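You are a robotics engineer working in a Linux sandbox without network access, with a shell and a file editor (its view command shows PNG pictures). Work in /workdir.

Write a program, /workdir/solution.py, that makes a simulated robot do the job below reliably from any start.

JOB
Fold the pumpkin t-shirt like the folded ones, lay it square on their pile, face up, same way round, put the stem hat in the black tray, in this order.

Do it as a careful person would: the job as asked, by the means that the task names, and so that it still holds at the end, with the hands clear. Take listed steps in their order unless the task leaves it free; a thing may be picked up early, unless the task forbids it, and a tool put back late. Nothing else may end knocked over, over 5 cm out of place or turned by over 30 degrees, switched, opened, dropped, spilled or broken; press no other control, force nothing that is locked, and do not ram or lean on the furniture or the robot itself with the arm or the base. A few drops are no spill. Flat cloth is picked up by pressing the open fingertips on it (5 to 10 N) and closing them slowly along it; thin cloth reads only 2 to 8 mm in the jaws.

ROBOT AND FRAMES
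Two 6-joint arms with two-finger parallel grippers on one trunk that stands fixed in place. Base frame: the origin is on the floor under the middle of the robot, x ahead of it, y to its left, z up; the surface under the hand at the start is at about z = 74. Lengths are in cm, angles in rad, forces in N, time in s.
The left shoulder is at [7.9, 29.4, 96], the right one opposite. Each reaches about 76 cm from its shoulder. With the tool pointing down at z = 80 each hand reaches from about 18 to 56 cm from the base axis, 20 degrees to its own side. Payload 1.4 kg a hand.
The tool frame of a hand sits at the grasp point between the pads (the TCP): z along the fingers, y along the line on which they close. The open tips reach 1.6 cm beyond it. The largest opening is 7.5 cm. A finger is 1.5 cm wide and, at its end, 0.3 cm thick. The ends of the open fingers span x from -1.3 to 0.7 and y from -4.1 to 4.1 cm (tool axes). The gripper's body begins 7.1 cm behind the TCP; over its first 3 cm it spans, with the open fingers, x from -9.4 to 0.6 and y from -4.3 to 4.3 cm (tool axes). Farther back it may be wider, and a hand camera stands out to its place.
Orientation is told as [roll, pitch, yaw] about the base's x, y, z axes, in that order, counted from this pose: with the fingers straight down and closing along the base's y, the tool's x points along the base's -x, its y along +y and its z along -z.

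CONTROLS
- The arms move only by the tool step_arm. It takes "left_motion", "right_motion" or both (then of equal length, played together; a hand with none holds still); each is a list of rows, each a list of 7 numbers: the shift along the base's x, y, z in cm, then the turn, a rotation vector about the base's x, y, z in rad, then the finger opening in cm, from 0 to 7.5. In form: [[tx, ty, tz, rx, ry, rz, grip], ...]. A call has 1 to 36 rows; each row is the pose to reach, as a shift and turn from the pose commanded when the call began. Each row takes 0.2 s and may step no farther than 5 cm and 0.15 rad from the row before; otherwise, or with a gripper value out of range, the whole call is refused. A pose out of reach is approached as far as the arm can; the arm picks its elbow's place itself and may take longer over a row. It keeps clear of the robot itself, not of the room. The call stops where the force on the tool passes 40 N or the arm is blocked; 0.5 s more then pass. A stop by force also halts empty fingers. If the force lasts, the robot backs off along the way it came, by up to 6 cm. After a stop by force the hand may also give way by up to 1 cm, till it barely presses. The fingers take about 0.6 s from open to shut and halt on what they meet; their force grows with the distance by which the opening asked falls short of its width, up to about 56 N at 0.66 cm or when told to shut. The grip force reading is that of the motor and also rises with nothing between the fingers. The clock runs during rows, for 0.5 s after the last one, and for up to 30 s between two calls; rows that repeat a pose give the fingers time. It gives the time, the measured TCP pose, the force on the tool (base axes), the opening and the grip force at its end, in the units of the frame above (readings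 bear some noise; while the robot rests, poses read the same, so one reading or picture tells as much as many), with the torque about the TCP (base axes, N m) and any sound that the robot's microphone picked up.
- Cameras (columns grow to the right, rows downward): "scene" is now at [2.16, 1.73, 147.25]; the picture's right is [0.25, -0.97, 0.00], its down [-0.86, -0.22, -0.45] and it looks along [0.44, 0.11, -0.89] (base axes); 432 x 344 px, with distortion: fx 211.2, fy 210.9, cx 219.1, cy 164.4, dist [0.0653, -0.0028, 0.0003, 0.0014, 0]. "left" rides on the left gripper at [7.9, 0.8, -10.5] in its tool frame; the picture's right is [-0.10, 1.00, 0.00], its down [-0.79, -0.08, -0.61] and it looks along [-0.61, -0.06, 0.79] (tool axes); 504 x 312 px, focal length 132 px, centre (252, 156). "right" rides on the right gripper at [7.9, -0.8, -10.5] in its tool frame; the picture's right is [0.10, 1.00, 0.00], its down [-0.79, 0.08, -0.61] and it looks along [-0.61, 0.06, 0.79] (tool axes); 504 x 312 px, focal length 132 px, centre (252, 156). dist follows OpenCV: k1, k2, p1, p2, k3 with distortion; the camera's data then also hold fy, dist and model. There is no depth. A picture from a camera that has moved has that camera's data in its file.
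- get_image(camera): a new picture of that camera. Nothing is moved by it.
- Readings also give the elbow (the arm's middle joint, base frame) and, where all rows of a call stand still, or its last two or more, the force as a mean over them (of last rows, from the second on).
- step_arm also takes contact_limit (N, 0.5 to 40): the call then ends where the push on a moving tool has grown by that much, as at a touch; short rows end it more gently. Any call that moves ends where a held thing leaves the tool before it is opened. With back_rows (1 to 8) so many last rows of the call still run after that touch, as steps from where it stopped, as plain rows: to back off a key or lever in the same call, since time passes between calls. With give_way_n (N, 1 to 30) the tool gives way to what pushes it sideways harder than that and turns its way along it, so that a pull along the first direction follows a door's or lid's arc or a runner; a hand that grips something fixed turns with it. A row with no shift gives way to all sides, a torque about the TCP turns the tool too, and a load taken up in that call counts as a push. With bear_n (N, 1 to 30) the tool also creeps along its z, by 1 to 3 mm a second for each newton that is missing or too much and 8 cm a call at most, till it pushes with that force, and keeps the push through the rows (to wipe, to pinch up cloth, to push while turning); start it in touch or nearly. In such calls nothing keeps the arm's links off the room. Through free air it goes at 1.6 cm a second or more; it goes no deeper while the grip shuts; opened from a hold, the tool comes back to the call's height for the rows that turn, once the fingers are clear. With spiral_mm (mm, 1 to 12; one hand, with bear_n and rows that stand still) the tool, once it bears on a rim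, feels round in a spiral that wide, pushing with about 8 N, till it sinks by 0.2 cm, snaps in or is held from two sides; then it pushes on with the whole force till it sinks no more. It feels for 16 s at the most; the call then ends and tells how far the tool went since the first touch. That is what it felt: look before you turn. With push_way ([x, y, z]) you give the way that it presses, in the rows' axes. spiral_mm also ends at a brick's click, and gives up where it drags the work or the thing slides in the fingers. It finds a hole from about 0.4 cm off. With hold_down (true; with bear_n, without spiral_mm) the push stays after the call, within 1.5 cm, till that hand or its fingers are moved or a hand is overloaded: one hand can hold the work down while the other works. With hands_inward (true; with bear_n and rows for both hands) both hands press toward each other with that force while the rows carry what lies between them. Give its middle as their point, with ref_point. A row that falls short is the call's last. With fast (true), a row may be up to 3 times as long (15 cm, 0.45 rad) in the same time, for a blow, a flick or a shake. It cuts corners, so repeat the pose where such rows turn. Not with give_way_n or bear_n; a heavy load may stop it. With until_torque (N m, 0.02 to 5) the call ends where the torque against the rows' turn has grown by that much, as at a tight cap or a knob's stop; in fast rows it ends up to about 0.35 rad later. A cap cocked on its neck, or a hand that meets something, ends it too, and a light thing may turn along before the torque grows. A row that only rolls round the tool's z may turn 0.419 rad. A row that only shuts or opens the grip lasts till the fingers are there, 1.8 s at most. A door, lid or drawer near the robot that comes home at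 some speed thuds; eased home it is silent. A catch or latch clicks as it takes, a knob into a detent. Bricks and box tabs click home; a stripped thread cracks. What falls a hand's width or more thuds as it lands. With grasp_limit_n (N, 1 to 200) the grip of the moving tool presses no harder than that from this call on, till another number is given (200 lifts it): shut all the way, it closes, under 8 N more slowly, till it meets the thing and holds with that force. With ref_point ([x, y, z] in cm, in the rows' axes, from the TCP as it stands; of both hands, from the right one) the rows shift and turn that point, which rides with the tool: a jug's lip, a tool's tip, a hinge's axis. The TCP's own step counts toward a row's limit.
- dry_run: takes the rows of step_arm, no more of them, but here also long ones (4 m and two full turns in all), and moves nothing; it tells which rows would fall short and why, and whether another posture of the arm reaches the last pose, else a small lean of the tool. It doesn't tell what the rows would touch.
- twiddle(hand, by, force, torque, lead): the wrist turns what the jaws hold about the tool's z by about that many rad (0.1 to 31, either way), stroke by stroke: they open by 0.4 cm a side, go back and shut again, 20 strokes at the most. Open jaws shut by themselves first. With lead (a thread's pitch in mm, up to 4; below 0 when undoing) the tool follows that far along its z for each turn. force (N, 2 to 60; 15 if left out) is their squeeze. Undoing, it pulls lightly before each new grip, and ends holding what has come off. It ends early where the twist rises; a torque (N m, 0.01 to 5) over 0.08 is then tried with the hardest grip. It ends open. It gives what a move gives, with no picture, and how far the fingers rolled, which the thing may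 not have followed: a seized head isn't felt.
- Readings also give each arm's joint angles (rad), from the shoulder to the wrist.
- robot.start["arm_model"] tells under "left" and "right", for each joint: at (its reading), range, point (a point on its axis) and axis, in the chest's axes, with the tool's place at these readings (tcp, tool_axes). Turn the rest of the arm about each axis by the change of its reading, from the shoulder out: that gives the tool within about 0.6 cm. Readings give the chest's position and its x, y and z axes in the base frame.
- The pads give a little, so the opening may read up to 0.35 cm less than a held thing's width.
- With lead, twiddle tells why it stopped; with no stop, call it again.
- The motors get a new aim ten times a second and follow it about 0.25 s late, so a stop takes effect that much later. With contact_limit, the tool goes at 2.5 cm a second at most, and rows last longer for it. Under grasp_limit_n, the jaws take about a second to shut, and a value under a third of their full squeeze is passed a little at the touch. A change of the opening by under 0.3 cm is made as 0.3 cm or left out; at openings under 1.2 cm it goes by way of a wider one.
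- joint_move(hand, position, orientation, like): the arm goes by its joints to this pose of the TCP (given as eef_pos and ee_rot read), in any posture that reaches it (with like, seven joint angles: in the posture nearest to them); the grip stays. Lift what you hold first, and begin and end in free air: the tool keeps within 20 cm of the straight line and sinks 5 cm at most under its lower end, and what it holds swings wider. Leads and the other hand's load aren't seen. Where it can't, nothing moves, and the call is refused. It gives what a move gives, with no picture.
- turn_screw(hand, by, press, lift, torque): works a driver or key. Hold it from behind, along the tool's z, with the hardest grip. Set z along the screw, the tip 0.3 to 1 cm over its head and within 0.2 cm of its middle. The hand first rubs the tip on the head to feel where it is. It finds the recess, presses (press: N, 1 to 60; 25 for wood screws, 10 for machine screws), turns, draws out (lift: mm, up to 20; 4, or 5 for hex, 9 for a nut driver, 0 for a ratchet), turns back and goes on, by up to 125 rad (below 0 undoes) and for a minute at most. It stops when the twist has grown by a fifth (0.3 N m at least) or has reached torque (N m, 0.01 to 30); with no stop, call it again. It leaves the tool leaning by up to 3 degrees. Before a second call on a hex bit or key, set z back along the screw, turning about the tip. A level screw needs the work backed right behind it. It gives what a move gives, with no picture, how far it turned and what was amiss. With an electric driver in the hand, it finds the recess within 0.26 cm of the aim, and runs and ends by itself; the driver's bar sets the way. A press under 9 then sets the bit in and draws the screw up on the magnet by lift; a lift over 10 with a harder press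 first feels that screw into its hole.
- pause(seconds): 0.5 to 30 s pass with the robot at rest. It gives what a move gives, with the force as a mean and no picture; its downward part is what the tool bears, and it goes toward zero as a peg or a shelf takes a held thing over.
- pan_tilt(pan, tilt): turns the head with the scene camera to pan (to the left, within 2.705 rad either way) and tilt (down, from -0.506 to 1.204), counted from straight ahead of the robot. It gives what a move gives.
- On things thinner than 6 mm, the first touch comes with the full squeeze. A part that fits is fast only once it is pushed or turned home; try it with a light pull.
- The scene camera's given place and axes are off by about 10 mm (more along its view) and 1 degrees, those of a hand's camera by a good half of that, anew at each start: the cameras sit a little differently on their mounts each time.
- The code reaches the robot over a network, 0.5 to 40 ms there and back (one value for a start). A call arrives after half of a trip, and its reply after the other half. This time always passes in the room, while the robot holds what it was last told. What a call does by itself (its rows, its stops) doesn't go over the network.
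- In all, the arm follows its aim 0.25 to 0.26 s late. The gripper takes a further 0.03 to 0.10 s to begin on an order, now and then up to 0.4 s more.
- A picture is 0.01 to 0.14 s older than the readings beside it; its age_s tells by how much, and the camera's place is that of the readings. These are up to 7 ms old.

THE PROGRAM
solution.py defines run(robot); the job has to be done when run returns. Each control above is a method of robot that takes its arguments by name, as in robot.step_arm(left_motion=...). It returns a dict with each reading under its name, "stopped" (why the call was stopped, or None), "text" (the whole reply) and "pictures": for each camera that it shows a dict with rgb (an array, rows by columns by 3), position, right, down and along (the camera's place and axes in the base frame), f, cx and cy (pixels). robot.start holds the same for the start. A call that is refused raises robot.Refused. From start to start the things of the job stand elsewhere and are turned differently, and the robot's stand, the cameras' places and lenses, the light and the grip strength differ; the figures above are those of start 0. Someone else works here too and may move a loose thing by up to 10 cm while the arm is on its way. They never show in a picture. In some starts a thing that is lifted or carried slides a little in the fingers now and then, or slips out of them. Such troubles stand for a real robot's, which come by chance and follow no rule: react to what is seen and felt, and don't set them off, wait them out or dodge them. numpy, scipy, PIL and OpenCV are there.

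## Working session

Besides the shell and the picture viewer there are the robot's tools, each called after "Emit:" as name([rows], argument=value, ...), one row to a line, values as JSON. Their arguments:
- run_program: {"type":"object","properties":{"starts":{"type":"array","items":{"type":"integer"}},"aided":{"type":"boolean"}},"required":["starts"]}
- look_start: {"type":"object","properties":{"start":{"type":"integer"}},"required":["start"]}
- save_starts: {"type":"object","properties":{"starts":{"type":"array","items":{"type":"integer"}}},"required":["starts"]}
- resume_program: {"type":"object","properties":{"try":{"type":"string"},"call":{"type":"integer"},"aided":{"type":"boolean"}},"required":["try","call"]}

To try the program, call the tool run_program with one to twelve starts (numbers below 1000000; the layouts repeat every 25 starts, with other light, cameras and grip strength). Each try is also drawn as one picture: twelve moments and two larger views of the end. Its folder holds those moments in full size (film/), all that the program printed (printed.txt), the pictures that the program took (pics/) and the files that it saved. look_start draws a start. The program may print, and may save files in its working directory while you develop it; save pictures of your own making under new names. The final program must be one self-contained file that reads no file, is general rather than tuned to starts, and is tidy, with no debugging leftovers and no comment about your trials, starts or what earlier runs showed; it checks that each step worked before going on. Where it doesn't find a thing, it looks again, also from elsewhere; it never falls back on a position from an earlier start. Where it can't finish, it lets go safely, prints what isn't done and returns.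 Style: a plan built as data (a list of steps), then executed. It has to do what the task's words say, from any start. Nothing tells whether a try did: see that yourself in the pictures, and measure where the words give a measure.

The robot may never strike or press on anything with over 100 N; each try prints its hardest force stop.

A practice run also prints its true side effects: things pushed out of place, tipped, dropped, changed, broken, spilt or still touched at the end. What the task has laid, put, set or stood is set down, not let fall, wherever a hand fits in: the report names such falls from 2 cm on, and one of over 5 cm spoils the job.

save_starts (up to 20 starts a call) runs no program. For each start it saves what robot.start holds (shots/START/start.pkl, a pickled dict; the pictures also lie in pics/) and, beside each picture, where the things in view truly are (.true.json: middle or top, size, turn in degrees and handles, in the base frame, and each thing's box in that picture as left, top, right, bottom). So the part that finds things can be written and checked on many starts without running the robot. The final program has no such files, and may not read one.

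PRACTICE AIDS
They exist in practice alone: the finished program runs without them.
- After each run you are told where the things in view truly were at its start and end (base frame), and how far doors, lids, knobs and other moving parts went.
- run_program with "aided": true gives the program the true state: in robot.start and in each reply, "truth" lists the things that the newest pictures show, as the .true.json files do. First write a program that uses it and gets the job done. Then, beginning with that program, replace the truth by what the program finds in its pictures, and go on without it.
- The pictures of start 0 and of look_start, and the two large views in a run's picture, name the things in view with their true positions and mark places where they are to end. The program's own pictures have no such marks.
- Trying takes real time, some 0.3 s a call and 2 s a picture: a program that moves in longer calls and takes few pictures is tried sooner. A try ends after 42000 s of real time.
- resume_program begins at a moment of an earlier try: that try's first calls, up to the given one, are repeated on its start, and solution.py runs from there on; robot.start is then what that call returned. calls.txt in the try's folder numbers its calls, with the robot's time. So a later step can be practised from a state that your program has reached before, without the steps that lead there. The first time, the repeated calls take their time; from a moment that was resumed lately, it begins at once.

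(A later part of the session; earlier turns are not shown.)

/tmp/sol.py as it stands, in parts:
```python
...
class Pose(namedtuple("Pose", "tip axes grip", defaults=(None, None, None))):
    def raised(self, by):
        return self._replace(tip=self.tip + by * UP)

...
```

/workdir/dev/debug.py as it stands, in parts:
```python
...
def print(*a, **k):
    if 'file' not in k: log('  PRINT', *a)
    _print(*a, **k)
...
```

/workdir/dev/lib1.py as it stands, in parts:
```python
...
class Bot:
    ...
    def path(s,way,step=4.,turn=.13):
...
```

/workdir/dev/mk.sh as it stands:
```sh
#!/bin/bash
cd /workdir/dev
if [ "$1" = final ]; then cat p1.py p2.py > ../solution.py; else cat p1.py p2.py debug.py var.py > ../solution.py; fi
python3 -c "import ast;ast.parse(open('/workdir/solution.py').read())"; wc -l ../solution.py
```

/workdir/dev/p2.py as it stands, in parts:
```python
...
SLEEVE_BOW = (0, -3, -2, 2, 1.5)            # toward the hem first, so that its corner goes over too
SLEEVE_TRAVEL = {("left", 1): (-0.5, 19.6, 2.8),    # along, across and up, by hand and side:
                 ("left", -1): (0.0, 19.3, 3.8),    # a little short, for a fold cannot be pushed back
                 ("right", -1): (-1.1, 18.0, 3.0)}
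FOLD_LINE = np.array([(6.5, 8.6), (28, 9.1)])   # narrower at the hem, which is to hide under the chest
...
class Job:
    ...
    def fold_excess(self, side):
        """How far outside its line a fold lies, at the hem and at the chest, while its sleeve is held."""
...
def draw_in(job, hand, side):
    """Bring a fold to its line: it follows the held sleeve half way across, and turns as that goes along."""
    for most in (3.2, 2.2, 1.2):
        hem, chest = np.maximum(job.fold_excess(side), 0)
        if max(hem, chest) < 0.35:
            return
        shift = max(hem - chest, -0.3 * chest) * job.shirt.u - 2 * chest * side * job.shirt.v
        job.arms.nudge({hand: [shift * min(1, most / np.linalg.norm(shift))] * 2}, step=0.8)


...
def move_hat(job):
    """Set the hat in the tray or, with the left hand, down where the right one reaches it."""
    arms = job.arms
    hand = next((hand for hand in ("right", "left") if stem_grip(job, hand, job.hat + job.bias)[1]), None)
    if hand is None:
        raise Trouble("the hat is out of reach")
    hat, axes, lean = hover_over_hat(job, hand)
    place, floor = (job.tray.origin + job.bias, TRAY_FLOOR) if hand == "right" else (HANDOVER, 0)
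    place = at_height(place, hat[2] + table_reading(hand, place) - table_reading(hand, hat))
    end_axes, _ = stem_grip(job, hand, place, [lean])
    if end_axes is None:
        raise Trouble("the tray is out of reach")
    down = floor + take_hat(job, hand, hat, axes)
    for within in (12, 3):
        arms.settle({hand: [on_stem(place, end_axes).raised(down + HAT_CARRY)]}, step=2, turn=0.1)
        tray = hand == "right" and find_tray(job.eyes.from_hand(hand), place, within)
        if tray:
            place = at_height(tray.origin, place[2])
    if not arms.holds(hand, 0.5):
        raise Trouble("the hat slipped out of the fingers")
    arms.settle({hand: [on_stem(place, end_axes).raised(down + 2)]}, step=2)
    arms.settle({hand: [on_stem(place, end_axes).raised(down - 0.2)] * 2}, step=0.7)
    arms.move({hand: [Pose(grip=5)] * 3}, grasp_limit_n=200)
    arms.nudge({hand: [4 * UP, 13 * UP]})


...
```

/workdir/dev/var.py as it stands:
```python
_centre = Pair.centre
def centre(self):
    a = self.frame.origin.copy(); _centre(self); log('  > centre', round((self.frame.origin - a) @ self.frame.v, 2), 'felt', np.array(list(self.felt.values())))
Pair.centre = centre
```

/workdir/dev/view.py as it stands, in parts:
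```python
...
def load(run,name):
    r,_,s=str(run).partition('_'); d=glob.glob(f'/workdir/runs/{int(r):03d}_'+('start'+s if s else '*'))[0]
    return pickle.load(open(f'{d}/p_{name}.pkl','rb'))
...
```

```bash
cd /workdir/dev; sed -n '/== 14 /,$p' ../runs/038_start423/log.txt | cut -c1-200; for s in 407 12 46 310; do sed -n '/== 14 /,$p' ../runs/038_start$s/log.txt | grep -v find_ | tail -12 | head -8 | cut -c1-120; echo; done
```

```text
== 14 put the hat in the tray (call 165) bias [ 1.2 -0.7]
166 pic 14s0 [63.3, -1.7, 76.3] 0
  > find_tray [ 48.   -21.75]
167 pic 14s1 [63.3, -1.7, 76.3] 0
  > find_hat [62.61 -1.53 74.  ]
168 [207] come r[64.1 -2. 89.2][0 -45 26] F[0 0 1] o7.02/0 
169 [208] hover_over_hat r[64.2 -2. 89.2][0 -45 26] F[1 1 1] o7.02/0 
170 pic 14r0 [63.3, -1.7, 76.3] 0
  > find_hat [63.84 -1.45 74.18]
171 [209] hover_over_hat r[64.3 -1.4 81.3][0 -42 26] F[-3 -1 0] o7.02/0 
172 pic 14r1 [63.3, -1.7, 76.3] 0
  > find_hat [63.36 -1.99 74.22]
173 [210] take_hat r[63.6 -1.8 78.2][0 -41 26] F[2 2 0] o5.54/0 
174 [211] arrive r[63.9 -1.6 78.4][0 -43 26] F[0 0 1] o5.54/0 
175 [212] arrive r[63.8 -1.8 77.2][0 -43 26] F[0 0 0] o5.54/0 
176 [216] take_hat r[63.8 -1.9 76.9][0 -43 25] F[1 0 1] o1.18/11 
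177 [218] take_hat r[63.1 -2.2 78.9][0 -41 25] F[-2 0 0] o1.02/15 
178 [221] move_hat r[50. -21.7 81.5][0 -42 39] F[1 0 -1] o0.88/14 
179 pic 14r2 [50.1, -21.6, 81.0] 2
  > find_tray [ 48.45 -20.95]
180 [222] move_hat r[48.5 -21. 80.5][1 -41 39] F[1 0 -1] o0.88/13 
181 pic 14r3 [48.6, -21.0, 80.1] 2
  > find_tray [ 48.45 -20.95]
182 [222] move_hat r[49.1 -20.7 79.9][0 -43 40] F[0 -1 0] o0.88/13 
183 [225] move_hat r[49.1 -20.6 77.1][0 -43 41] F[-2 -1 4] o0.9/15 STOP stopped in row 6 (right hand): the force on the tool passed its limit at 40 N (the readings are from
  PRINT Trouble in 'put the hat in the tray': stopped in row 6 (right hand): the force on the tool passed its limit at 40 N (the readings are from after the stop); the commanded pose is now the measur
184 [226] let_go r[49.7 -20.5 77.1][-2 -45 41] F[-2 -1 4] o0.9/15 
185 [227] let_go r[49.5 -20.6 76.6][-1 -44 41] F[0 -1 0] o5.06/0 
186 [228] rise r[48.8 -20.8 86.9][0 -43 40] F[-1 1 -1] o5.06/0 
187 [232] park r[23.9 -44.7 97.5][-3 -15 -29] F[-1 1 -2] o3.95/0 
188 pic 14s2 [50.0, -20.7, 76.7] 0
  > find_tray [ 48.   -21.75]
189 pic 14s3 [50.0, -20.7, 76.7] 0
  > find_hat [ 50.07 -20.7   74.  ]
  > after: True shirt [25.68 18.62] -0.8 box [41.41 15.01] -5.0 [21.78 18.23  0.99]
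177 [216] move_hat r[48.6 -17.4 81.5][0 -19 17] F[3 2 0] o0.69/19 
178 pic 14r2 [46.9, -18.8, 81.0] 3
179 [217] move_hat r[50. -14.9 81.5][0 -20 17] F[-2 -2 1] o0.69/19 
180 pic 14r3 [48.5, -16.6, 80.9] 1
181 [218] move_hat r[49.3 -14.7 79.2][0 -21 17] F[1 1 0] o0.66/18 
182 [220] move_hat r[49.3 -14.7 77.2][0 -21 16] F[0 0 3] o0.69/18 
183 [221] move_hat r[49. -14.8 76.6][0 -21 17] F[0 -1 0] o5.04/0 
184 [222] move_hat r[48.6 -15. 88.4][0 -19 17] F[0 0 -1] o5.04/0 

173 [209] move_hat r[53.2 -26.1 82.1][0 -29 34] F[3 1 0] o1.33/12 
174 pic 14r2 [52.4, -26.4, 81.2] 1
175 [210] move_hat r[54.2 -25.9 82.1][-1 -30 35] F[-2 0 1] o1.33/11 
176 pic 14r3 [53.4, -26.4, 81.3] 2
177 [211] move_hat r[54.2 -25.7 79.4][-1 -30 35] F[-1 0 0] o1.33/12 
178 [212] move_hat r[53.8 -25.6 77.4][-1 -31 35] F[-2 -1 5] o1.33/10 
179 [214] move_hat r[53.9 -25.6 77.4][-1 -31 35] F[-1 0 1] o5.03/0 
180 [215] move_hat r[53.3 -25.4 88.7][0 -30 34] F[0 1 -1] o5.03/0 

200 [243] move_hat r[48.4 -22.1 81.1][0 -20 10] F[1 0 -1] o0.65/20 
201 pic 14r2 [46.6, -22.6, 80.7] 1
202 [244] move_hat r[49.5 -21.6 81.6][0 -21 10] F[-2 0 0] o0.65/20 
203 pic 14r3 [47.9, -22.3, 81.3] 1
204 [245] move_hat r[49.3 -20.6 79.2][0 -21 10] F[0 0 1] o0.65/21 
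205 [246] move_hat r[49.2 -20.7 77. ][0 -21 10] F[0 -1 4] o0.66/21 
206 [248] move_hat r[49.2 -20.8 76.9][0 -21 10] F[0 0 1] o4.95/0 
207 [249] move_hat r[48.7 -20.9 88.5][0 -19 10] F[0 1 -2] o4.95/0 

176 [213] move_hat r[53.4 -26.2 80.6][0 -19 4] F[3 0 0] o1.27/12 
177 pic 14r2 [53.2, -26.1, 80.7] 3
178 [214] move_hat r[53. -26.6 80.1][0 -19 4] F[1 0 0] o1.24/9 
179 pic 14r3 [52.9, -26.4, 80.3] 3
180 [215] move_hat r[53.9 -26.5 79.8][0 -21 4] F[0 1 0] o1.22/9 
181 [217] move_hat r[53.8 -26.5 76.6][0 -22 4] F[0 0 1] o1.27/12 
182 [218] move_hat r[53.8 -26.5 76.6][0 -22 4] F[0 0 1] o4.97/0 
183 [219] move_hat r[52.9 -26.6 87.6][0 -20 4] F[0 0 -1] o4.97/0 
```

```bash
cd /workdir/dev; python3 - <<'E'
import re
s=open('p2.py').read()
s=s.replace('''SLEEVE_TRAVEL = {("left", 1): (-0.5, 19.6, 2.8),    # along, across and up, by hand and side:
                 ("left", -1): (0.0, 19.3, 3.8),    # a little short, for a fold cannot be pushed back
                 ("right", -1): (-1.1, 18.0, 3.0)}''','''SLEEVE_TRAVEL = {("left", 1): (-0.4, 19.8, 2.8),    # along, across and up, by hand and side:
                 ("left", -1): (0.2, 19.9, 3.8),    # a little short, for a fold cannot be pushed back
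                 ("right", -1): (-1.3, 18.2, 3.0)}''')
s=s.replace('''        hem, chest = np.maximum(job.fold_excess(side), 0)
        if max(hem, chest) < 0.35:
            return
        shift = max(hem - chest, -0.3 * chest) * job.shirt.u - 2 * chest * side * job.shirt.v
''','''        hem, chest = job.fold_excess(side)
        if max(hem, chest) < 0.35:
            return
        inward = max(chest, hem / 4)
        shift = max(hem - inward, -0.6 * inward) * job.shirt.u - 2 * inward * side * job.shirt.v
''')
s=s.replace('''.raised(down - 0.2)] * 2}, step=0.7)''','''.raised(down - 0.2)] * 2}, step=0.7, contact_limit=20)''')
open('p2.py','w').write(s)
E
diff old_p2_38.py p2.py; python3 - <<'E'
import sys; sys.path.insert(0,'/workdir/dev')
from view import *
p,r,_=load('38_407','S13')
for t in r['truth']:
    if 'shirt' in t['name'] or 'folded' in t['name']: print(t)
E
```

```text
293,295c293,295
< SLEEVE_TRAVEL = {("left", 1): (-0.5, 19.6, 2.8),    # along, across and up, by hand and side:
<                  ("left", -1): (0.0, 19.3, 3.8),    # a little short, for a fold cannot be pushed back
<                  ("right", -1): (-1.1, 18.0, 3.0)}
---
> SLEEVE_TRAVEL = {("left", 1): (-0.4, 19.8, 2.8),    # along, across and up, by hand and side:
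>                  ("left", -1): (0.2, 19.9, 3.8),    # a little short, for a fold cannot be pushed back
>                  ("right", -1): (-1.3, 18.2, 3.0)}
423c423
<         hem, chest = np.maximum(job.fold_excess(side), 0)
---
>         hem, chest = job.fold_excess(side)
426c426,427
<         shift = max(hem - chest, -0.3 * chest) * job.shirt.u - 2 * chest * side * job.shirt.v
---
>         inward = max(chest, hem / 4)
>         shift = max(hem - inward, -0.6 * inward) * job.shirt.u - 2 * inward * side * job.shirt.v
697c698
<     arms.settle({hand: [on_stem(place, end_axes).raised(down - 0.2)] * 2}, step=0.7)
---
>     arms.settle({hand: [on_stem(place, end_axes).raised(down - 0.2)] * 2}, step=0.7, contact_limit=20)
{'name': 'pumpkin t-shirt', 'centre': [26.5, -11.7, 79.2], 'corners': [[34.6, -1.6, 79.1], [17.4, -3.4, 79.6], [19.2, -21.9, 78.9], [36.0, -19.3, 80.1]], 'top_z': 81.3, 'own_corners': [[33.6, -7.8, 78.7], [34.2, -17.6, 78.6], [27.7, -7.8, 79.3], [30.3, -13.6, 78.6]], 'lies_open': 0.3, 'neck': [36.3, -10.8, 78.2]}
{'name': 'folded pumpkin t-shirt', 'centre': [28.2, -11.6, 77.0], 'size': [18.0, 19.9, 2.0], 'yaw': -87.0, 'tilt': 0, 'foot_top_z': [76.0, 78.1]}
{'name': 'folded pumpkin t-shirt', 'centre': [28.9, -12.2, 75.0], 'size': [18.0, 19.9, 2.0], 'yaw': -89.0, 'tilt': 0, 'foot_top_z': [73.7, 76.2]}
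```

```bash
cd /workdir/dev; ./mk.sh; timeout 500 python3 fake.py 8 10 2>&1 | tail -3; : > var.py; ./mk.sh final; cp ../solution.py final_39.py; python3 -m pyflakes ../solution.py 2>/dev/null | head; cat fu.py | head -40
```

```text
1511 ../solution.py
8 t 282
10 t 281
1408 ../solution.py
# fu.py RUN COLS [starts]: unaided run -> pile before / stack after, drawn from above in the pile's frame
from view import *
import json,runpy
from PIL import Image
G=runpy.run_path('/workdir/dev/final_33.py')
def pic(f):
    p=json.load(open(f[:-4]+'.json')); p={k:(np.array(v) if isinstance(v,list) else v) for k,v in p.items()}
    p['rgb']=np.array(Image.open(f).convert('RGB')); return p
TRUE=json.load(open('true_piles.json'))
def frame_view(p,fr,z,k,h=14):
    U,V=np.meshgrid(np.arange(h,-h,-1/k),np.arange(h,-h,-1/k),indexing='ij')
    P=fr.origin+U[...,None]*fr.u+V[...,None]*fr.v; P[...,2]=z
    u,v=project(p,P); return cv2.remap(np.ascontiguousarray(p['rgb'][:,:,::-1]),u.astype('f4'),v.astype('f4'),cv2.INTER_CUBIC)
def prepared(run,s):
    fs=sorted(glob.glob(f'/workdir/runs/{int(run):03d}_start{s}/pics/*_scene.png'))
    first,last=pic(fs[1]),pic(fs[-1]); g=G['white_balance'](first)
    for p in (first,last): p['rgb']=np.clip(p['rgb']*g,0,255).astype('f4')
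    x,y,deg=TRUE[str(int(s)%25)]
    return first,last,G['Frame'](np.array([x,y]),deg+90)
if __name__=='__main__':
    run=sys.argv[1]; k=float(os.environ.get('K',11)); ims=[]
    starts=sys.argv[3].split(',') if len(sys.argv)>3 else sorted((d.split('start')[-1] for d in glob.glob(f'/workdir/runs/{int(run):03d}_*')),key=int)
    for s in starts:
        first,last,fr=prepared(run,s)
        box=G['find_pile'](first,fr.origin)
        # register the camera by the pile's print, whose place on the pile is fixed
        off=(fr.origin+fr.u*(-4.25)+fr.v*(-.3)-box.printed.mean(0))*[1,1,0]
        for p in (first,last): p['position']=p['position']+off
        for p,z in ((first,78.1),(last,79.8))[0 if os.environ.get('B') else 1:]:
            im=cv2.convertScaleAbs(frame_view(p,fr,z,k),alpha=1.05); px=lambda u,v:(int((14-v)*k),int((14-u)*k))
            for m,c in ((0,(255,255,255)),(2.5,(0,255,255)),(-2.5,(0,255,255))):
                Q=[px(i*(9.95+m),j*(9+m)) for i,j in((1,1),(1,-1),(-1,-1),(-1,1))]
                if m==0: cv2.polylines(im,[np.array(Q)],True,c,1)
                else:
                    for q in Q: cv2.drawMarker(im,q,c,0,7)
            cv2.putText(im,s,(2,14),0,.5,(0,255,255),1); ims.append(im)
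    cv2.imwrite('/workdir/v/o.png',tile(ims,int(sys.argv[2])))
```

Emit:
run_program(starts=[479,426,446,448,431,415,422,424,425,427,428,430], aided=false)

```text
start 479: the program ran to its end; ended at 261 s after 194 calls; force stops 0; side effects: none; picture: runs/039_start479/film.png
truly, at the start (base frame, cm): pumpkin t-shirt middle [40.0, 9.7, 74.2], its own corners (two of the hem, then the upper outer ends) [[19.6, -5.5, 74.2], [19.4, 24.6, 74.2], [49.9, 32.8, 74.3], [50.2, -13.2, 74.3]], the middle of its top edge [58.0, 9.8, 74.2], 100% lying open; stem hat middle [55.1, -15.7, 76.3], turned -140.0 degrees; tray top [47.7, -31.5, 74.4], turned -90.0 degrees; folded pumpkin t-shirt middle [28.1, -23.9, 77.0], turned -92.0 degrees; folded pumpkin t-shirt middle [28.7, -24.6, 75.0], turned -94.0 degrees; black tray middle [47.7, -31.5, 74.9], turned -90.0 degrees; blue plug middle [40.2, 39.6, 74.7], turned 90.0 degrees; red plug middle [48.2, 39.3, 74.7], turned 90.0 degrees
truly, at the end (base frame, cm): pumpkin t-shirt middle [27.2, -23.2, 79.1], its own corners (two of the hem, then the upper outer ends) [[36.1, -16.5, 79.0], [36.3, -27.0, 79.7], [30.0, -19.8, 79.3], [30.8, -27.3, 79.0]], the middle of its top edge [36.2, -25.4, 78.9], 30% lying open; stem hat middle [48.1, -31.7, 76.7], turned -155.0 degrees; tray top [47.7, -31.5, 74.4], turned -90.0 degrees; black plug middle [36.2, 60.3, 74.7], turned 90.0 degrees; blue plug middle [40.2, 39.6, 74.7], turned 90.0 degrees; folded pumpkin t-shirt middle [28.1, -23.9, 77.0], turned -92.0 degrees; yellow plug middle [44.2, 46.6, 74.7], turned 90.0 degrees; folded pumpkin t-shirt middle [28.7, -24.6, 75.0], turned -94.0 degrees; black lead middle [35.5, 74.6, 74.6]; red plug middle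 [48.2, 39.3, 74.7], turned 90.0 degrees; black tray middle [47.7, -31.5, 74.9], turned -90.0 degrees

start 426: the program ran to its end; ended at 252 s after 191 calls; force stops 0; side effects: none; picture: runs/039_start426/film.png
truly, at the start (base frame, cm): pumpkin t-shirt middle [41.1, 25.0, 74.2], its own corners (two of the hem, then the upper outer ends) [[20.3, 10.3, 74.2], [20.8, 40.4, 74.3], [51.5, 47.9, 74.3], [50.8, 1.8, 74.3]], the middle of its top edge [59.1, 24.7, 74.2], 100% lying open; stem hat middle [57.7, 2.3, 76.3], turned -64.0 degrees; tray top [47.7, -16.5, 74.4], turned -90.0 degrees; red tie bar middle [55.7, -58.8, 75.2], turned 0.0 degrees; blue eye lever middle [56.5, -63.5, 75.3], turned 0.0 degrees; folded pumpkin t-shirt middle [28.0, -11.1, 77.0], turned -90.0 degrees; blue eye lever middle [56.5, -68.5, 75.3], turned 0.0 degrees; folded pumpkin t-shirt middle [28.6, -11.7, 75.0], turned -93.0 degrees; eyeball middle [65.7, -60.8, 75.7], turned -125.0 degrees; black tray middle [47.7, -16.5, 74.9], turned -90.0 degrees; eyeball middle [65.7, -68.0, 75.7], turned -65.0 degrees
truly, at the end (base frame, cm): pumpkin t-shirt middle [26.9, -10.9, 79.2], its own corners (two of the hem, then the upper outer ends) [[36.8, -7.2, 79.1], [33.7, -17.8, 78.6], [30.0, -7.5, 79.5], [30.5, -13.7, 78.7]], the middle of its top edge [36.2, -10.8, 78.9], 27% lying open; stem hat middle [48.2, -16.0, 76.7], turned -38.0 degrees; tray top [47.7, -16.5, 74.4], turned -90.0 degrees; blue plug middle [40.2, 54.6, 74.7], turned 90.0 degrees; yellow plug middle [44.2, 61.6, 74.7], turned 90.0 degrees; red plug middle [48.2, 54.3, 74.7], turned 90.0 degrees; black plug middle [36.2, 75.3, 74.7], turned 90.0 degrees; folded pumpkin t-shirt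 middle [28.0, -11.1, 77.0], turned -90.0 degrees; folded pumpkin t-shirt middle [28.6, -11.7, 75.0], turned -93.0 degrees; red tie bar middle [55.7, -58.8, 75.2], turned 0.0 degrees; black tray middle [47.7, -16.5, 74.9], turned -90.0 degrees; blue eye lever middle [56.5, -63.5, 75.3], turned 0.0 degrees

start 446: the program ran to its end; ended at 250 s after 190 calls; force stops 0; side effects: none; picture: runs/039_start446/film.png
truly, at the start (base frame, cm): pumpkin t-shirt middle [44.0, 20.6, 74.2], its own corners (two of the hem, then the upper outer ends) [[23.4, 5.7, 74.2], [23.6, 35.8, 74.3], [54.2, 43.5, 74.3], [53.9, -2.5, 74.3]], the middle of its top edge [62.0, 20.5, 74.2], 100% lying open; stem hat middle [45.8, -11.9, 76.3], turned -90.0 degrees; tray top [47.7, -21.5, 74.4], turned -90.0 degrees; folded pumpkin t-shirt middle [27.6, -12.3, 77.0], turned -88.0 degrees; folded pumpkin t-shirt middle [28.3, -12.9, 75.0], turned -91.0 degrees; red tie bar middle [55.7, -63.8, 75.2], turned 0.0 degrees; blue eye lever middle [56.5, -68.5, 75.3], turned 0.0 degrees; blue eye lever middle [56.5, -73.5, 75.3], turned 0.0 degrees; black tray middle [47.7, -21.5, 74.9], turned -90.0 degrees; eyeball middle [65.7, -65.8, 75.7], turned -125.0 degrees; blue plug middle [40.2, 49.6, 74.7], turned 90.0 degrees; eyeball middle [65.7, -73.0, 75.7], turned -65.0 degrees
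truly, at the end (base frame, cm): pumpkin t-shirt middle [27.1, -12.3, 79.4], its own corners (two of the hem, then the upper outer ends) [[35.7, -7.6, 78.8], [34.3, -18.4, 78.6], [30.2, -9.2, 80.0], [29.9, -15.7, 79.2]], the middle of its top edge [36.2, -11.7, 79.0], 27% lying open; stem hat middle [47.7, -21.9, 76.7], turned -104.0 degrees; tray top [47.7, -21.5, 74.4], turned -90.0 degrees; blue plug middle [40.2, 49.6, 74.7], turned 90.0 degrees; yellow plug middle [44.2, 56.6, 74.7], turned 90.0 degrees; red plug middle [48.2, 49.3, 74.7], turned 90.0 degrees; black plug middle [36.2, 70.3, 74.7], turned 90.0 degrees; folded pumpkin t-shirt middle [27.5, -12.3, 77.0], turned -88.0 degrees; folded pumpkin t-shirt middle [28.3, -12.9, 75.0], turned -91.0 degrees; black tray middle [47.7, -21.5, 74.9], turned -90.0 degrees; red tie bar middle [55.7, -63.8, 75.2], turned 0.0 degrees

start 448: the program ran to its end; ended at 265 s after 199 calls; force stops 0; side effects: none; picture: runs/039_start448/film.png
truly, at the start (base frame, cm): pumpkin t-shirt middle [38.2, 19.3, 74.2], its own corners (two of the hem, then the upper outer ends) [[17.3, 4.7, 74.2], [18.1, 34.8, 74.3], [48.8, 42.1, 74.3], [47.7, -4.0, 74.3]], the middle of its top edge [56.2, 18.9, 74.2], 100% lying open; stem hat middle [63.3, -1.7, 76.3], turned -142.0 degrees; tray top [47.7, -21.5, 74.4], turned -90.0 degrees; folded pumpkin t-shirt middle [28.2, -15.2, 77.0], turned -91.0 degrees; folded pumpkin t-shirt middle [28.7, -15.9, 75.0], turned -94.0 degrees; black tray middle [47.7, -21.5, 74.9], turned -90.0 degrees; blue plug middle [40.2, 49.6, 74.7], turned 90.0 degrees; red plug middle [48.2, 49.3, 74.7], turned 90.0 degrees; yellow plug middle [44.2, 56.6, 74.7],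 turned 90.0 degrees
truly, at the end (base frame, cm): pumpkin t-shirt middle [27.1, -15.0, 79.2], its own corners (two of the hem, then the upper outer ends) [[34.6, -9.6, 78.6], [35.1, -20.0, 78.7], [29.6, -11.2, 79.0], [30.8, -18.4, 78.8]], the middle of its top edge [36.6, -14.7, 78.4], 27% lying open; stem hat middle [48.7, -20.4, 76.7], turned -129.0 degrees; tray top [47.7, -21.5, 74.4], turned -90.0 degrees; blue plug middle [40.2, 49.6, 74.7], turned 90.0 degrees; yellow plug middle [44.2, 56.6, 74.7], turned 90.0 degrees; red plug middle [48.2, 49.3, 74.7], turned 90.0 degrees; folded pumpkin t-shirt middle [28.1, -15.2, 77.0], turned -91.0 degrees; folded pumpkin t-shirt middle [28.7, -15.9, 75.0], turned -94.0 degrees; black tray middle [47.7, -21.5, 74.9], turned -90.0 degrees; black lead middle [35.5, 84.6, 74.6]; red tie bar middle [55.7, -63.8, 75.2], turned 0.0 degrees
Trouble in 'put the hat in the tray': the fingers missed the hat

start 431: the program ran to its end; ended at 244 s after 190 calls; force stops 0; side effects: none; picture: runs/039_start431/film.png
truly, at the start (base frame, cm): pumpkin t-shirt middle [42.7, 19.8, 74.2], its own corners (two of the hem, then the upper outer ends) [[21.7, 5.3, 74.2], [22.6, 35.4, 74.3], [53.5, 42.5, 74.3], [52.1, -3.5, 74.3]], the middle of its top edge [60.7, 19.3, 74.2], 100% lying open; stem hat middle [58.6, -9.2, 76.3], turned -106.0 degrees; tray top [52.7, -21.5, 74.4], turned -90.0 degrees; folded pumpkin t-shirt middle [33.1, -16.1, 77.0], turned -88.0 degrees; folded pumpkin t-shirt middle [33.8, -16.7, 75.0], turned -90.0 degrees; black tray middle [52.7, -21.5, 74.9], turned -90.0 degrees; blue plug middle [45.2, 49.6, 74.7], turned 90.0 degrees; red plug middle [53.2, 49.3, 74.7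], turned 90.0 degrees
truly, at the end (base frame, cm): pumpkin t-shirt middle [31.3, -15.6, 79.4], its own corners (two of the hem, then the upper outer ends) [[38.6, -9.8, 78.8], [38.3, -20.3, 78.6], [33.4, -12.3, 79.2], [35.4, -17.8, 78.9]], the middle of its top edge [41.3, -14.3, 78.4], 29% lying open; stem hat middle [52.2, -21.0, 76.7], turned -95.0 degrees; tray top [52.7, -21.5, 74.4], turned -90.0 degrees; blue plug middle [45.2, 49.6, 74.7], turned 90.0 degrees; yellow plug middle [49.2, 56.6, 74.7], turned 90.0 degrees; folded pumpkin t-shirt middle [33.1, -16.1, 77.0], turned -88.0 degrees; red plug middle [53.2, 49.3, 74.7], turned 90.0 degrees; folded pumpkin t-shirt middle [33.8, -16.7, 75.0], turned -90.0 degrees; black tray middle [52.7, -21.5, 74.9], turned -90.0 degrees

start 415: the program ran to its end; ended at 226 s after 173 calls; force stops 0; side effects: none; picture: runs/039_start415/film.png
truly, at the start (base frame, cm): pumpkin t-shirt middle [51.7, 24.6, 74.2], its own corners (two of the hem, then the upper outer ends) [[30.8, 10.1, 74.2], [31.6, 40.2, 74.2], [62.4, 47.3, 74.3], [61.2, 1.3, 74.3]], the middle of its top edge [69.7, 24.1, 74.2], 100% lying open; stem hat middle [46.3, 4.6, 76.3], turned -59.0 degrees; tray top [57.7, -16.5, 74.4], turned -90.0 degrees; folded pumpkin t-shirt middle [37.5, -12.0, 77.0], turned -88.0 degrees; folded pumpkin t-shirt middle [38.2, -12.6, 75.0], turned -90.0 degrees; black tray middle [57.7, -16.5, 74.9], turned -90.0 degrees
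truly, at the end (base frame, cm): pumpkin t-shirt middle [36.7, -12.3, 79.2], its own corners (two of the hem, then the upper outer ends) [[44.9, -7.0, 80.0], [45.8, -14.4, 78.8], [37.9, -8.4, 79.3], [38.3, -15.3, 78.6]], the middle of its top edge [45.6, -10.9, 79.2], 28% lying open; stem hat middle [57.8, -17.0, 76.7], turned -82.0 degrees; tray top [57.7, -16.5, 74.4], turned -90.0 degrees; blue plug middle [50.2, 54.6, 74.7], turned 90.0 degrees; folded pumpkin t-shirt middle [37.5, -12.0, 77.0], turned -88.0 degrees; yellow plug middle [54.2, 61.6, 74.7], turned 90.0 degrees; folded pumpkin t-shirt middle [38.2, -12.6, 75.0], turned -90.0 degrees; black plug middle [46.2, 75.3, 74.7], turned 90.0 degrees; red plug middle [58.2, 54.3, 74.7], turned 90.0 degrees

start 422: the program ran to its end; ended at 259 s after 192 calls; force stops 0; side effects: none; picture: runs/039_start422/film.png
truly, at the start (base frame, cm): pumpkin t-shirt middle [43.1, 15.5, 74.2], its own corners (two of the hem, then the upper outer ends) [[22.2, 1.0, 74.2], [23.0, 31.1, 74.3], [53.8, 38.2, 74.3], [52.6, -7.8, 74.3]], the middle of its top edge [61.1, 15.0, 74.2], 100% lying open; stem hat middle [49.2, -14.5, 76.3], turned 102.0 degrees; tray top [47.7, -26.5, 74.4], turned -90.0 degrees; folded pumpkin t-shirt middle [28.4, -20.5, 77.0], turned -88.0 degrees; folded pumpkin t-shirt middle [29.0, -21.1, 75.0], turned -91.0 degrees; black tray middle [47.7, -26.5, 74.9], turned -90.0 degrees; blue plug middle [40.2, 44.6, 74.7], turned 90.0 degrees; red plug middle [48.2, 44.3, 74.7], turned 90.0 degrees
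truly, at the end (base frame, cm): pumpkin t-shirt middle [27.3, -20.9, 79.6], its own corners (two of the hem, then the upper outer ends) [[35.4, -15.3, 79.0], [33.9, -24.8, 78.6], [29.6, -17.9, 80.6], [30.2, -23.5, 79.3]], the middle of its top edge [36.5, -19.8, 78.3], 27% lying open; stem hat middle [47.5, -25.9, 76.7], turned 71.0 degrees; tray top [47.7, -26.5, 74.4], turned -90.0 degrees; blue plug middle [40.2, 44.6, 74.7], turned 90.0 degrees; black plug middle [36.2, 65.3, 74.7], turned 90.0 degrees; yellow plug middle [44.2, 51.6, 74.7], turned 90.0 degrees; folded pumpkin t-shirt middle [28.3, -20.5, 77.0], turned -88.0 degrees; folded pumpkin t-shirt middle [29.0, -21.1, 75.0], turned -91.0 degrees; red plug middle [48.2, 44.3, 74.7], turned 90.0 degrees; black tray middle [47.7, -26.5, 74.9], turned -90.0 degrees; black lead middle [35.5, 79.6, 74.6]

start 424: the program ran to its end; ended at 247 s after 186 calls; force stops 0; side effects: none; picture: runs/039_start424/film.png
truly, at the start (base frame, cm): pumpkin t-shirt middle [44.2, 20.0, 74.2], its own corners (two of the hem, then the upper outer ends) [[23.2, 5.6, 74.2], [24.2, 35.7, 74.3], [55.0, 42.7, 74.3], [53.5, -3.4, 74.3]], the middle of its top edge [62.2, 19.4, 74.2], 100% lying open; stem hat middle [56.3, -9.3, 76.3], turned 78.0 degrees; tray top [48.8, -19.7, 74.4], turned -90.0 degrees; folded pumpkin t-shirt middle [29.5, -15.3, 77.0], turned -88.0 degrees; folded pumpkin t-shirt middle [30.2, -15.9, 75.0], turned -90.0 degrees; black tray middle [48.8, -19.7, 74.9], turned -90.0 degrees; blue plug middle [40.2, 49.6, 74.7], turned 90.0 degrees
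truly, at the end (base frame, cm): pumpkin t-shirt middle [28.2, -15.1, 79.3], its own corners (two of the hem, then the upper outer ends) [[34.9, -10.1, 78.6], [35.6, -19.8, 78.6], [30.3, -12.2, 79.4], [32.6, -17.4, 78.7]], the middle of its top edge [37.9, -14.7, 78.2], 29% lying open; stem hat middle [49.4, -18.9, 76.7], turned 70.0 degrees; tray top [48.8, -19.7, 74.4], turned -90.0 degrees; blue plug middle [40.2, 49.6, 74.7], turned 90.0 degrees; yellow plug middle [44.2, 56.6, 74.7], turned 90.0 degrees; red plug middle [48.2, 49.3, 74.7], turned 90.0 degrees; folded pumpkin t-shirt middle [29.5, -15.3, 77.0], turned -88.0 degrees; folded pumpkin t-shirt middle [30.2, -15.9, 75.0], turned -90.0 degrees; black tray middle [48.8, -19.7, 74.9], turned -90.0 degrees; red tie bar middle [55.7, -63.8, 75.2], turned 0.0 degrees

start 425: the program ran to its end; ended at 233 s after 180 calls; force stops 0; side effects: none; picture: runs/039_start425/film.png
truly, at the start (base frame, cm): pumpkin t-shirt middle [39.7, 18.5, 74.2], its own corners (two of the hem, then the upper outer ends) [[19.2, 3.4, 74.2], [19.2, 33.6, 74.3], [49.8, 41.5, 74.3], [49.8, -4.5, 74.3]], the middle of its top edge [57.7, 18.5, 74.2], 100% lying open; stem hat middle [62.2, -5.8, 76.3], turned 137.0 degrees; tray top [47.7, -21.5, 74.4], turned -90.0 degrees; folded pumpkin t-shirt middle [28.5, -16.6, 77.0], turned -89.0 degrees; folded pumpkin t-shirt middle [29.2, -17.2, 75.0], turned -91.0 degrees; black tray middle [47.7, -21.5, 74.9], turned -90.0 degrees; blue plug middle [40.2, 49.6, 74.7], turned 90.0 degrees
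truly, at the end (base frame, cm): pumpkin t-shirt middle [27.3, -16.8, 79.3], its own corners (two of the hem, then the upper outer ends) [[36.4, -12.6, 78.8], [34.8, -22.6, 78.7], [28.9, -13.0, 79.8], [30.6, -20.4, 79.0]], the middle of its top edge [36.6, -16.0, 78.7], 28% lying open; stem hat middle [48.0, -20.6, 76.7], turned 158.0 degrees; tray top [47.7, -21.5, 74.4], turned -90.0 degrees; blue plug middle [40.2, 49.6, 74.7], turned 90.0 degrees; yellow plug middle [44.2, 56.6, 74.7], turned 90.0 degrees; red plug middle [48.2, 49.3, 74.7], turned 90.0 degrees; black plug middle [36.2, 70.3, 74.7], turned 90.0 degrees; folded pumpkin t-shirt middle [28.5, -16.6, 77.0], turned -89.0 degrees; folded pumpkin t-shirt middle [29.2, -17.2, 75.0], turned -91.0 degrees; black tray middle [47.7, -21.5, 74.9], turned -90.0 degrees; red tie bar middle [55.7, -63.8, 75.2], turned 0.0 degrees

start 427: the program ran to its end; ended at 240 s after 182 calls; force stops 0; side effects: none; picture: runs/039_start427/film.png
truly, at the start (base frame, cm): pumpkin t-shirt middle [38.0, 15.1, 74.2], its own corners (two of the hem, then the upper outer ends) [[18.2, -0.8, 74.2], [16.8, 29.3, 74.3], [47.1, 38.6, 74.3], [49.1, -7.4, 74.3]], the middle of its top edge [56.0, 15.9, 74.2], 100% lying open; stem hat middle [56.0, -11.6, 76.3], turned -92.0 degrees; tray top [47.7, -26.5, 74.4], turned -90.0 degrees; folded pumpkin t-shirt middle [28.5, -21.6, 77.0], turned -89.0 degrees; folded pumpkin t-shirt middle [29.2, -22.2, 75.0], turned -91.0 degrees; black tray middle [47.7, -26.5, 74.9], turned -90.0 degrees; blue plug middle [40.2, 44.6, 74.7], turned 90.0 degrees; red plug middle [48.2, 44.3, 74.7], turned 90.0 degrees
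truly, at the end (base frame, cm): pumpkin t-shirt middle [26.6, -20.9, 79.3], its own corners (two of the hem, then the upper outer ends) [[34.5, -15.9, 78.6], [34.5, -24.1, 78.8], [28.7, -16.7, 79.4], [28.8, -23.0, 78.9]], the middle of its top edge [36.4, -22.3, 78.2], 28% lying open; stem hat middle [49.0, -26.2, 76.7], turned -112.0 degrees; tray top [47.7, -26.5, 74.4], turned -90.0 degrees; blue plug middle [40.2, 44.6, 74.7], turned 90.0 degrees; folded pumpkin t-shirt middle [28.5, -21.6, 77.0], turned -89.0 degrees; black plug middle [36.2, 65.3, 74.7], turned 90.0 degrees; yellow plug middle [44.2, 51.6, 74.7], turned 90.0 degrees; folded pumpkin t-shirt middle [29.2, -22.2, 75.0], turned -91.0 degrees; red plug middle [48.2, 44.3, 74.7], turned 90.0 degrees; black tray middle [47.7, -26.5, 74.9], turned -90.0 degrees; black lead middle [35.5, 79.6, 74.6]

start 428: the program ran to its end; ended at 236 s after 181 calls; force stops 0; side effects: none; picture: runs/039_start428/film.png
truly, at the start (base frame, cm): pumpkin t-shirt middle [43.6, 9.3, 74.2], its own corners (two of the hem, then the upper outer ends) [[23.3, -6.0, 74.2], [22.9, 24.1, 74.3], [53.4, 32.4, 74.3], [54.0, -13.6, 74.3]], the middle of its top edge [61.6, 9.5, 74.2], 100% lying open; stem hat middle [60.7, -19.6, 76.3], turned -112.0 degrees; tray top [52.7, -31.5, 74.4], turned -90.0 degrees; folded pumpkin t-shirt middle [33.3, -25.8, 77.0], turned -90.0 degrees; folded pumpkin t-shirt middle [33.9, -26.4, 75.0], turned -92.0 degrees; black tray middle [52.7, -31.5, 74.9], turned -90.0 degrees; blue plug middle [45.2, 39.6, 74.7], turned 90.0 degrees
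truly, at the end (base frame, cm): pumpkin t-shirt middle [31.8, -25.4, 79.2], its own corners (two of the hem, then the upper outer ends) [[39.8, -20.0, 78.8], [39.0, -30.4, 78.7], [34.0, -22.6, 79.0], [35.5, -26.9, 78.6]], the middle of its top edge [42.1, -26.0, 78.2], 31% lying open; stem hat middle [53.0, -31.5, 76.7], turned -65.0 degrees; tray top [52.7, -31.5, 74.4], turned -90.0 degrees; folded pumpkin t-shirt middle [33.9, -26.4, 75.0], turned -92.0 degrees; black plug middle [41.2, 60.3, 74.7], turned 90.0 degrees; blue plug middle [45.2, 39.6, 74.7], turned 90.0 degrees; yellow plug middle [49.2, 46.6, 74.7], turned 90.0 degrees; red plug middle [53.2, 39.3, 74.7], turned 90.0 degrees; black lead middle [40.5, 74.6, 74.6]; black tray middle [52.7, -31.5, 74.9], turned -90.0 degrees

start 430: the program ran to its end; ended at 234 s after 177 calls; force stops 0; side effects: none; picture: runs/039_start430/film.png
truly, at the start (base frame, cm): pumpkin t-shirt middle [38.0, 20.1, 74.2], its own corners (two of the hem, then the upper outer ends) [[18.2, 4.1, 74.2], [16.8, 34.2, 74.2], [46.9, 43.6, 74.3], [49.2, -2.4, 74.3]], the middle of its top edge [56.0, 21.0, 74.2], 100% lying open; stem hat middle [52.9, -11.2, 76.3], turned -96.0 degrees; tray top [47.7, -21.5, 74.4], turned -90.0 degrees; red tie bar middle [55.7, -63.8, 75.2], turned 0.0 degrees; folded pumpkin t-shirt middle [27.6, -14.7, 77.0], turned -89.0 degrees; folded pumpkin t-shirt middle [28.3, -15.4, 75.0], turned -92.0 degrees; blue eye lever middle [56.5, -68.5, 75.3], turned 0.0 degrees; blue eye lever middle [56.5, -73.5, 75.3], turned 0.0 degrees; black tray middle [47.7, -21.5, 74.9], turned -90.0 degrees; eyeball middle [65.7, -65.8, 75.7], turned -125.0 degrees; eyeball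 middle [65.7, -73.0, 75.7], turned -65.0 degrees; blue plug middle [40.2, 49.6, 74.7], turned 90.0 degrees
truly, at the end (base frame, cm): pumpkin t-shirt middle [26.4, -14.1, 79.3], its own corners (two of the hem, then the upper outer ends) [[33.7, -8.8, 79.4], [34.5, -19.7, 78.7], [28.8, -10.9, 79.5], [29.3, -16.5, 78.6]], the middle of its top edge [35.8, -14.0, 78.3], 28% lying open; stem hat middle [48.6, -21.4, 76.7], turned -104.0 degrees; tray top [47.7, -21.5, 74.4], turned -90.0 degrees; blue plug middle [40.2, 49.6, 74.7], turned 90.0 degrees; yellow plug middle [44.2, 56.6, 74.7], turned 90.0 degrees; red plug middle [48.2, 49.3, 74.7], turned 90.0 degrees; folded pumpkin t-shirt middle [27.6, -14.7, 77.0], turned -89.0 degrees; folded pumpkin t-shirt middle [28.3, -15.4, 75.0], turned -92.0 degrees; black tray middle [47.7, -21.5, 74.9], turned -90.0 degrees; black lead middle [35.5, 84.6, 74.6]; red tie bar middle [55.7, -63.8, 75.2], turned 0.0 degrees
```

```bash
cd /workdir/dev; K=11 python3 fu.py 39 4 479,426,446,448,431,415,422,424,425,427,428,430; python3 mu.py 39
```

```text
415: pile w 16.8 u -9.8..9.6 sh 8.4,8.3| laid w med 18.5 max 19.8 L 9.0/9.5 R -9.5/-10.3 u -10.0..11.2 len 21.2 sh 9.2,10.4
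422: pile w 17.3 u -9.9..9.5 sh 8.3,8.4| laid w med 18.3 max 19.0 L 9.1/9.5 R -9.2/-9.5 u -10.2..10.0 len 20.1 sh 9.2,8.8
424: pile w 17.0 u -9.6..9.6 sh 8.6,8.5| laid w med 18.3 max 19.2 L 9.3/10.0 R -9.0/-9.2 u -10.5..9.9 len 20.3 sh 9.5,8.7
425: pile w 17.1 u -10.1..9.3 sh 8.2,8.1| laid w med 18.2 max 18.6 L 8.9/9.2 R -9.3/-9.5 u -10.2..10.0 len 20.2 sh 9.0,8.3
426: pile w 16.8 u -9.8..9.3 sh 8.1,8.1| laid w med 18.3 max 19.2 L 9.3/9.9 R -8.9/-9.3 u -9.9..9.2 len 19.1 sh 8.9,8.6
427: pile w 17.0 u -9.9..9.5 sh 8.5,8.3| laid w med 18.2 max 18.9 L 9.8/10.0 R -8.3/-8.9 u -10.4..9.4 len 19.8 sh 8.8,8.7
428: pile w 16.4 u -9.8..8.9 sh 7.7,7.4| laid w med 18.1 max 18.4 L 9.3/9.6 R -8.8/-8.8 u -11.0..9.8 len 20.8 sh 9.4,7.7
430: pile w 16.7 u -9.3..9.1 sh 7.9,8.0| laid w med 18.3 max 19.3 L 9.7/10.1 R -8.6/-9.2 u -9.5..9.3 len 18.8 sh 8.5,8.9
431: pile w 16.8 u -9.7..9.3 sh 8.1,8.1| laid w med 18.0 max 19.4 L 9.7/10.3 R -8.6/-9.1 u -10.9..9.4 len 20.3 sh 8.7,8.6
446: pile w 16.8 u -9.3..9.3 sh 8.1,8.0| laid w med 18.0 max 19.0 L 8.9/9.6 R -9.0/-9.3 u -9.4..9.9 len 19.3 sh 9.0,9.1
448: pile w 16.9 u -9.7..9.4 sh 8.3,8.2| laid w med 18.5 max 18.7 L 9.5/9.7 R -8.9/-9.0 u -9.8..9.6 len 19.4 sh 9.4,9.1
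479: pile w 16.9 u -9.8..9.4 sh 8.2,8.0| laid w med 19.1 max 20.6 L 10.3/11.4 R -8.8/-9.2 u -10.0..9.8 len 19.8 sh 8.9,9.7
```

View /workdir/v/o.png

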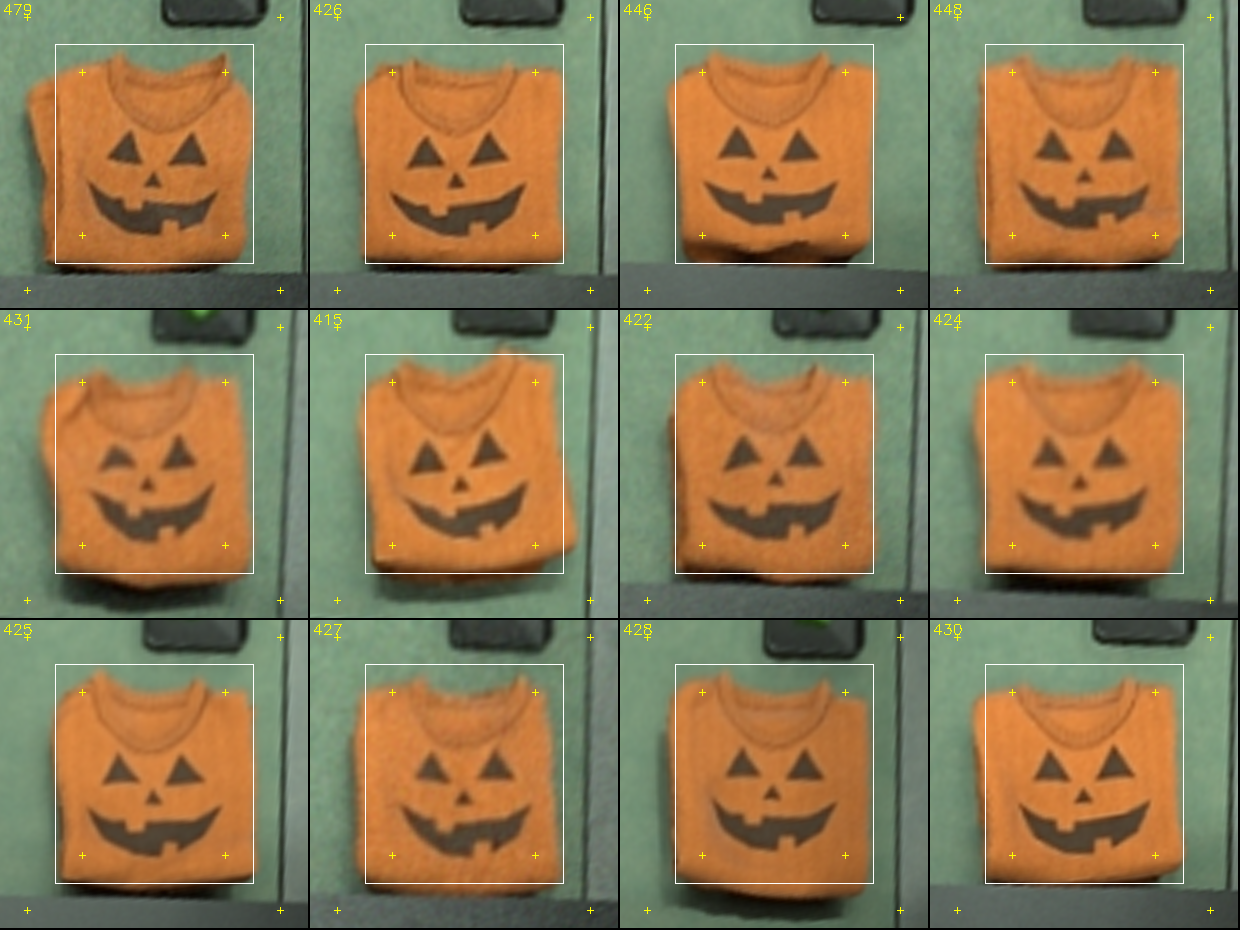

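```bash
cd /workdir/dev; cat eu.py; python3 eu.py 39 4
```

```text
# eu.py RUN COLS: the stack in the last film moment of film.png (unmarked), enlarged
from view import *
ims=[]
for d in sorted(glob.glob(f'/workdir/runs/{int(sys.argv[1]):03d}_*'),key=lambda d:int(d.split('start')[-1])):
    im=cv2.imread(d+'/film.png'); big=im[600:1000,0:640]; small=im[400:600,960:1280].astype(float)
    m=((small[...,2]-small[...,1])/(small.sum(-1)+12)>.15); m[:,:170]=0; m[:90]=0; m[160:]=0
    n,l,st,c=cv2.connectedComponentsWithStats(m.astype('u1')); x,y=c[1+st[1:,4].argmax()].astype(int)
    a=cv2.resize(im[400+y-28:400+y+28,960+x-28:960+x+28],(224,224),interpolation=cv2.INTER_CUBIC)
    b=cv2.resize(big[2*y-56:2*y+56,2*x-56:2*x+56],(336,336),interpolation=cv2.INTER_CUBIC)
    b=cv2.convertScaleAbs(b,alpha=1.2); cv2.putText(b,d.split('start')[-1],(2,14),0,.5,(255,255,255),1); ims.append(b)
cv2.imwrite('/workdir/v/o.png',tile(ims,int(sys.argv[2])))
```

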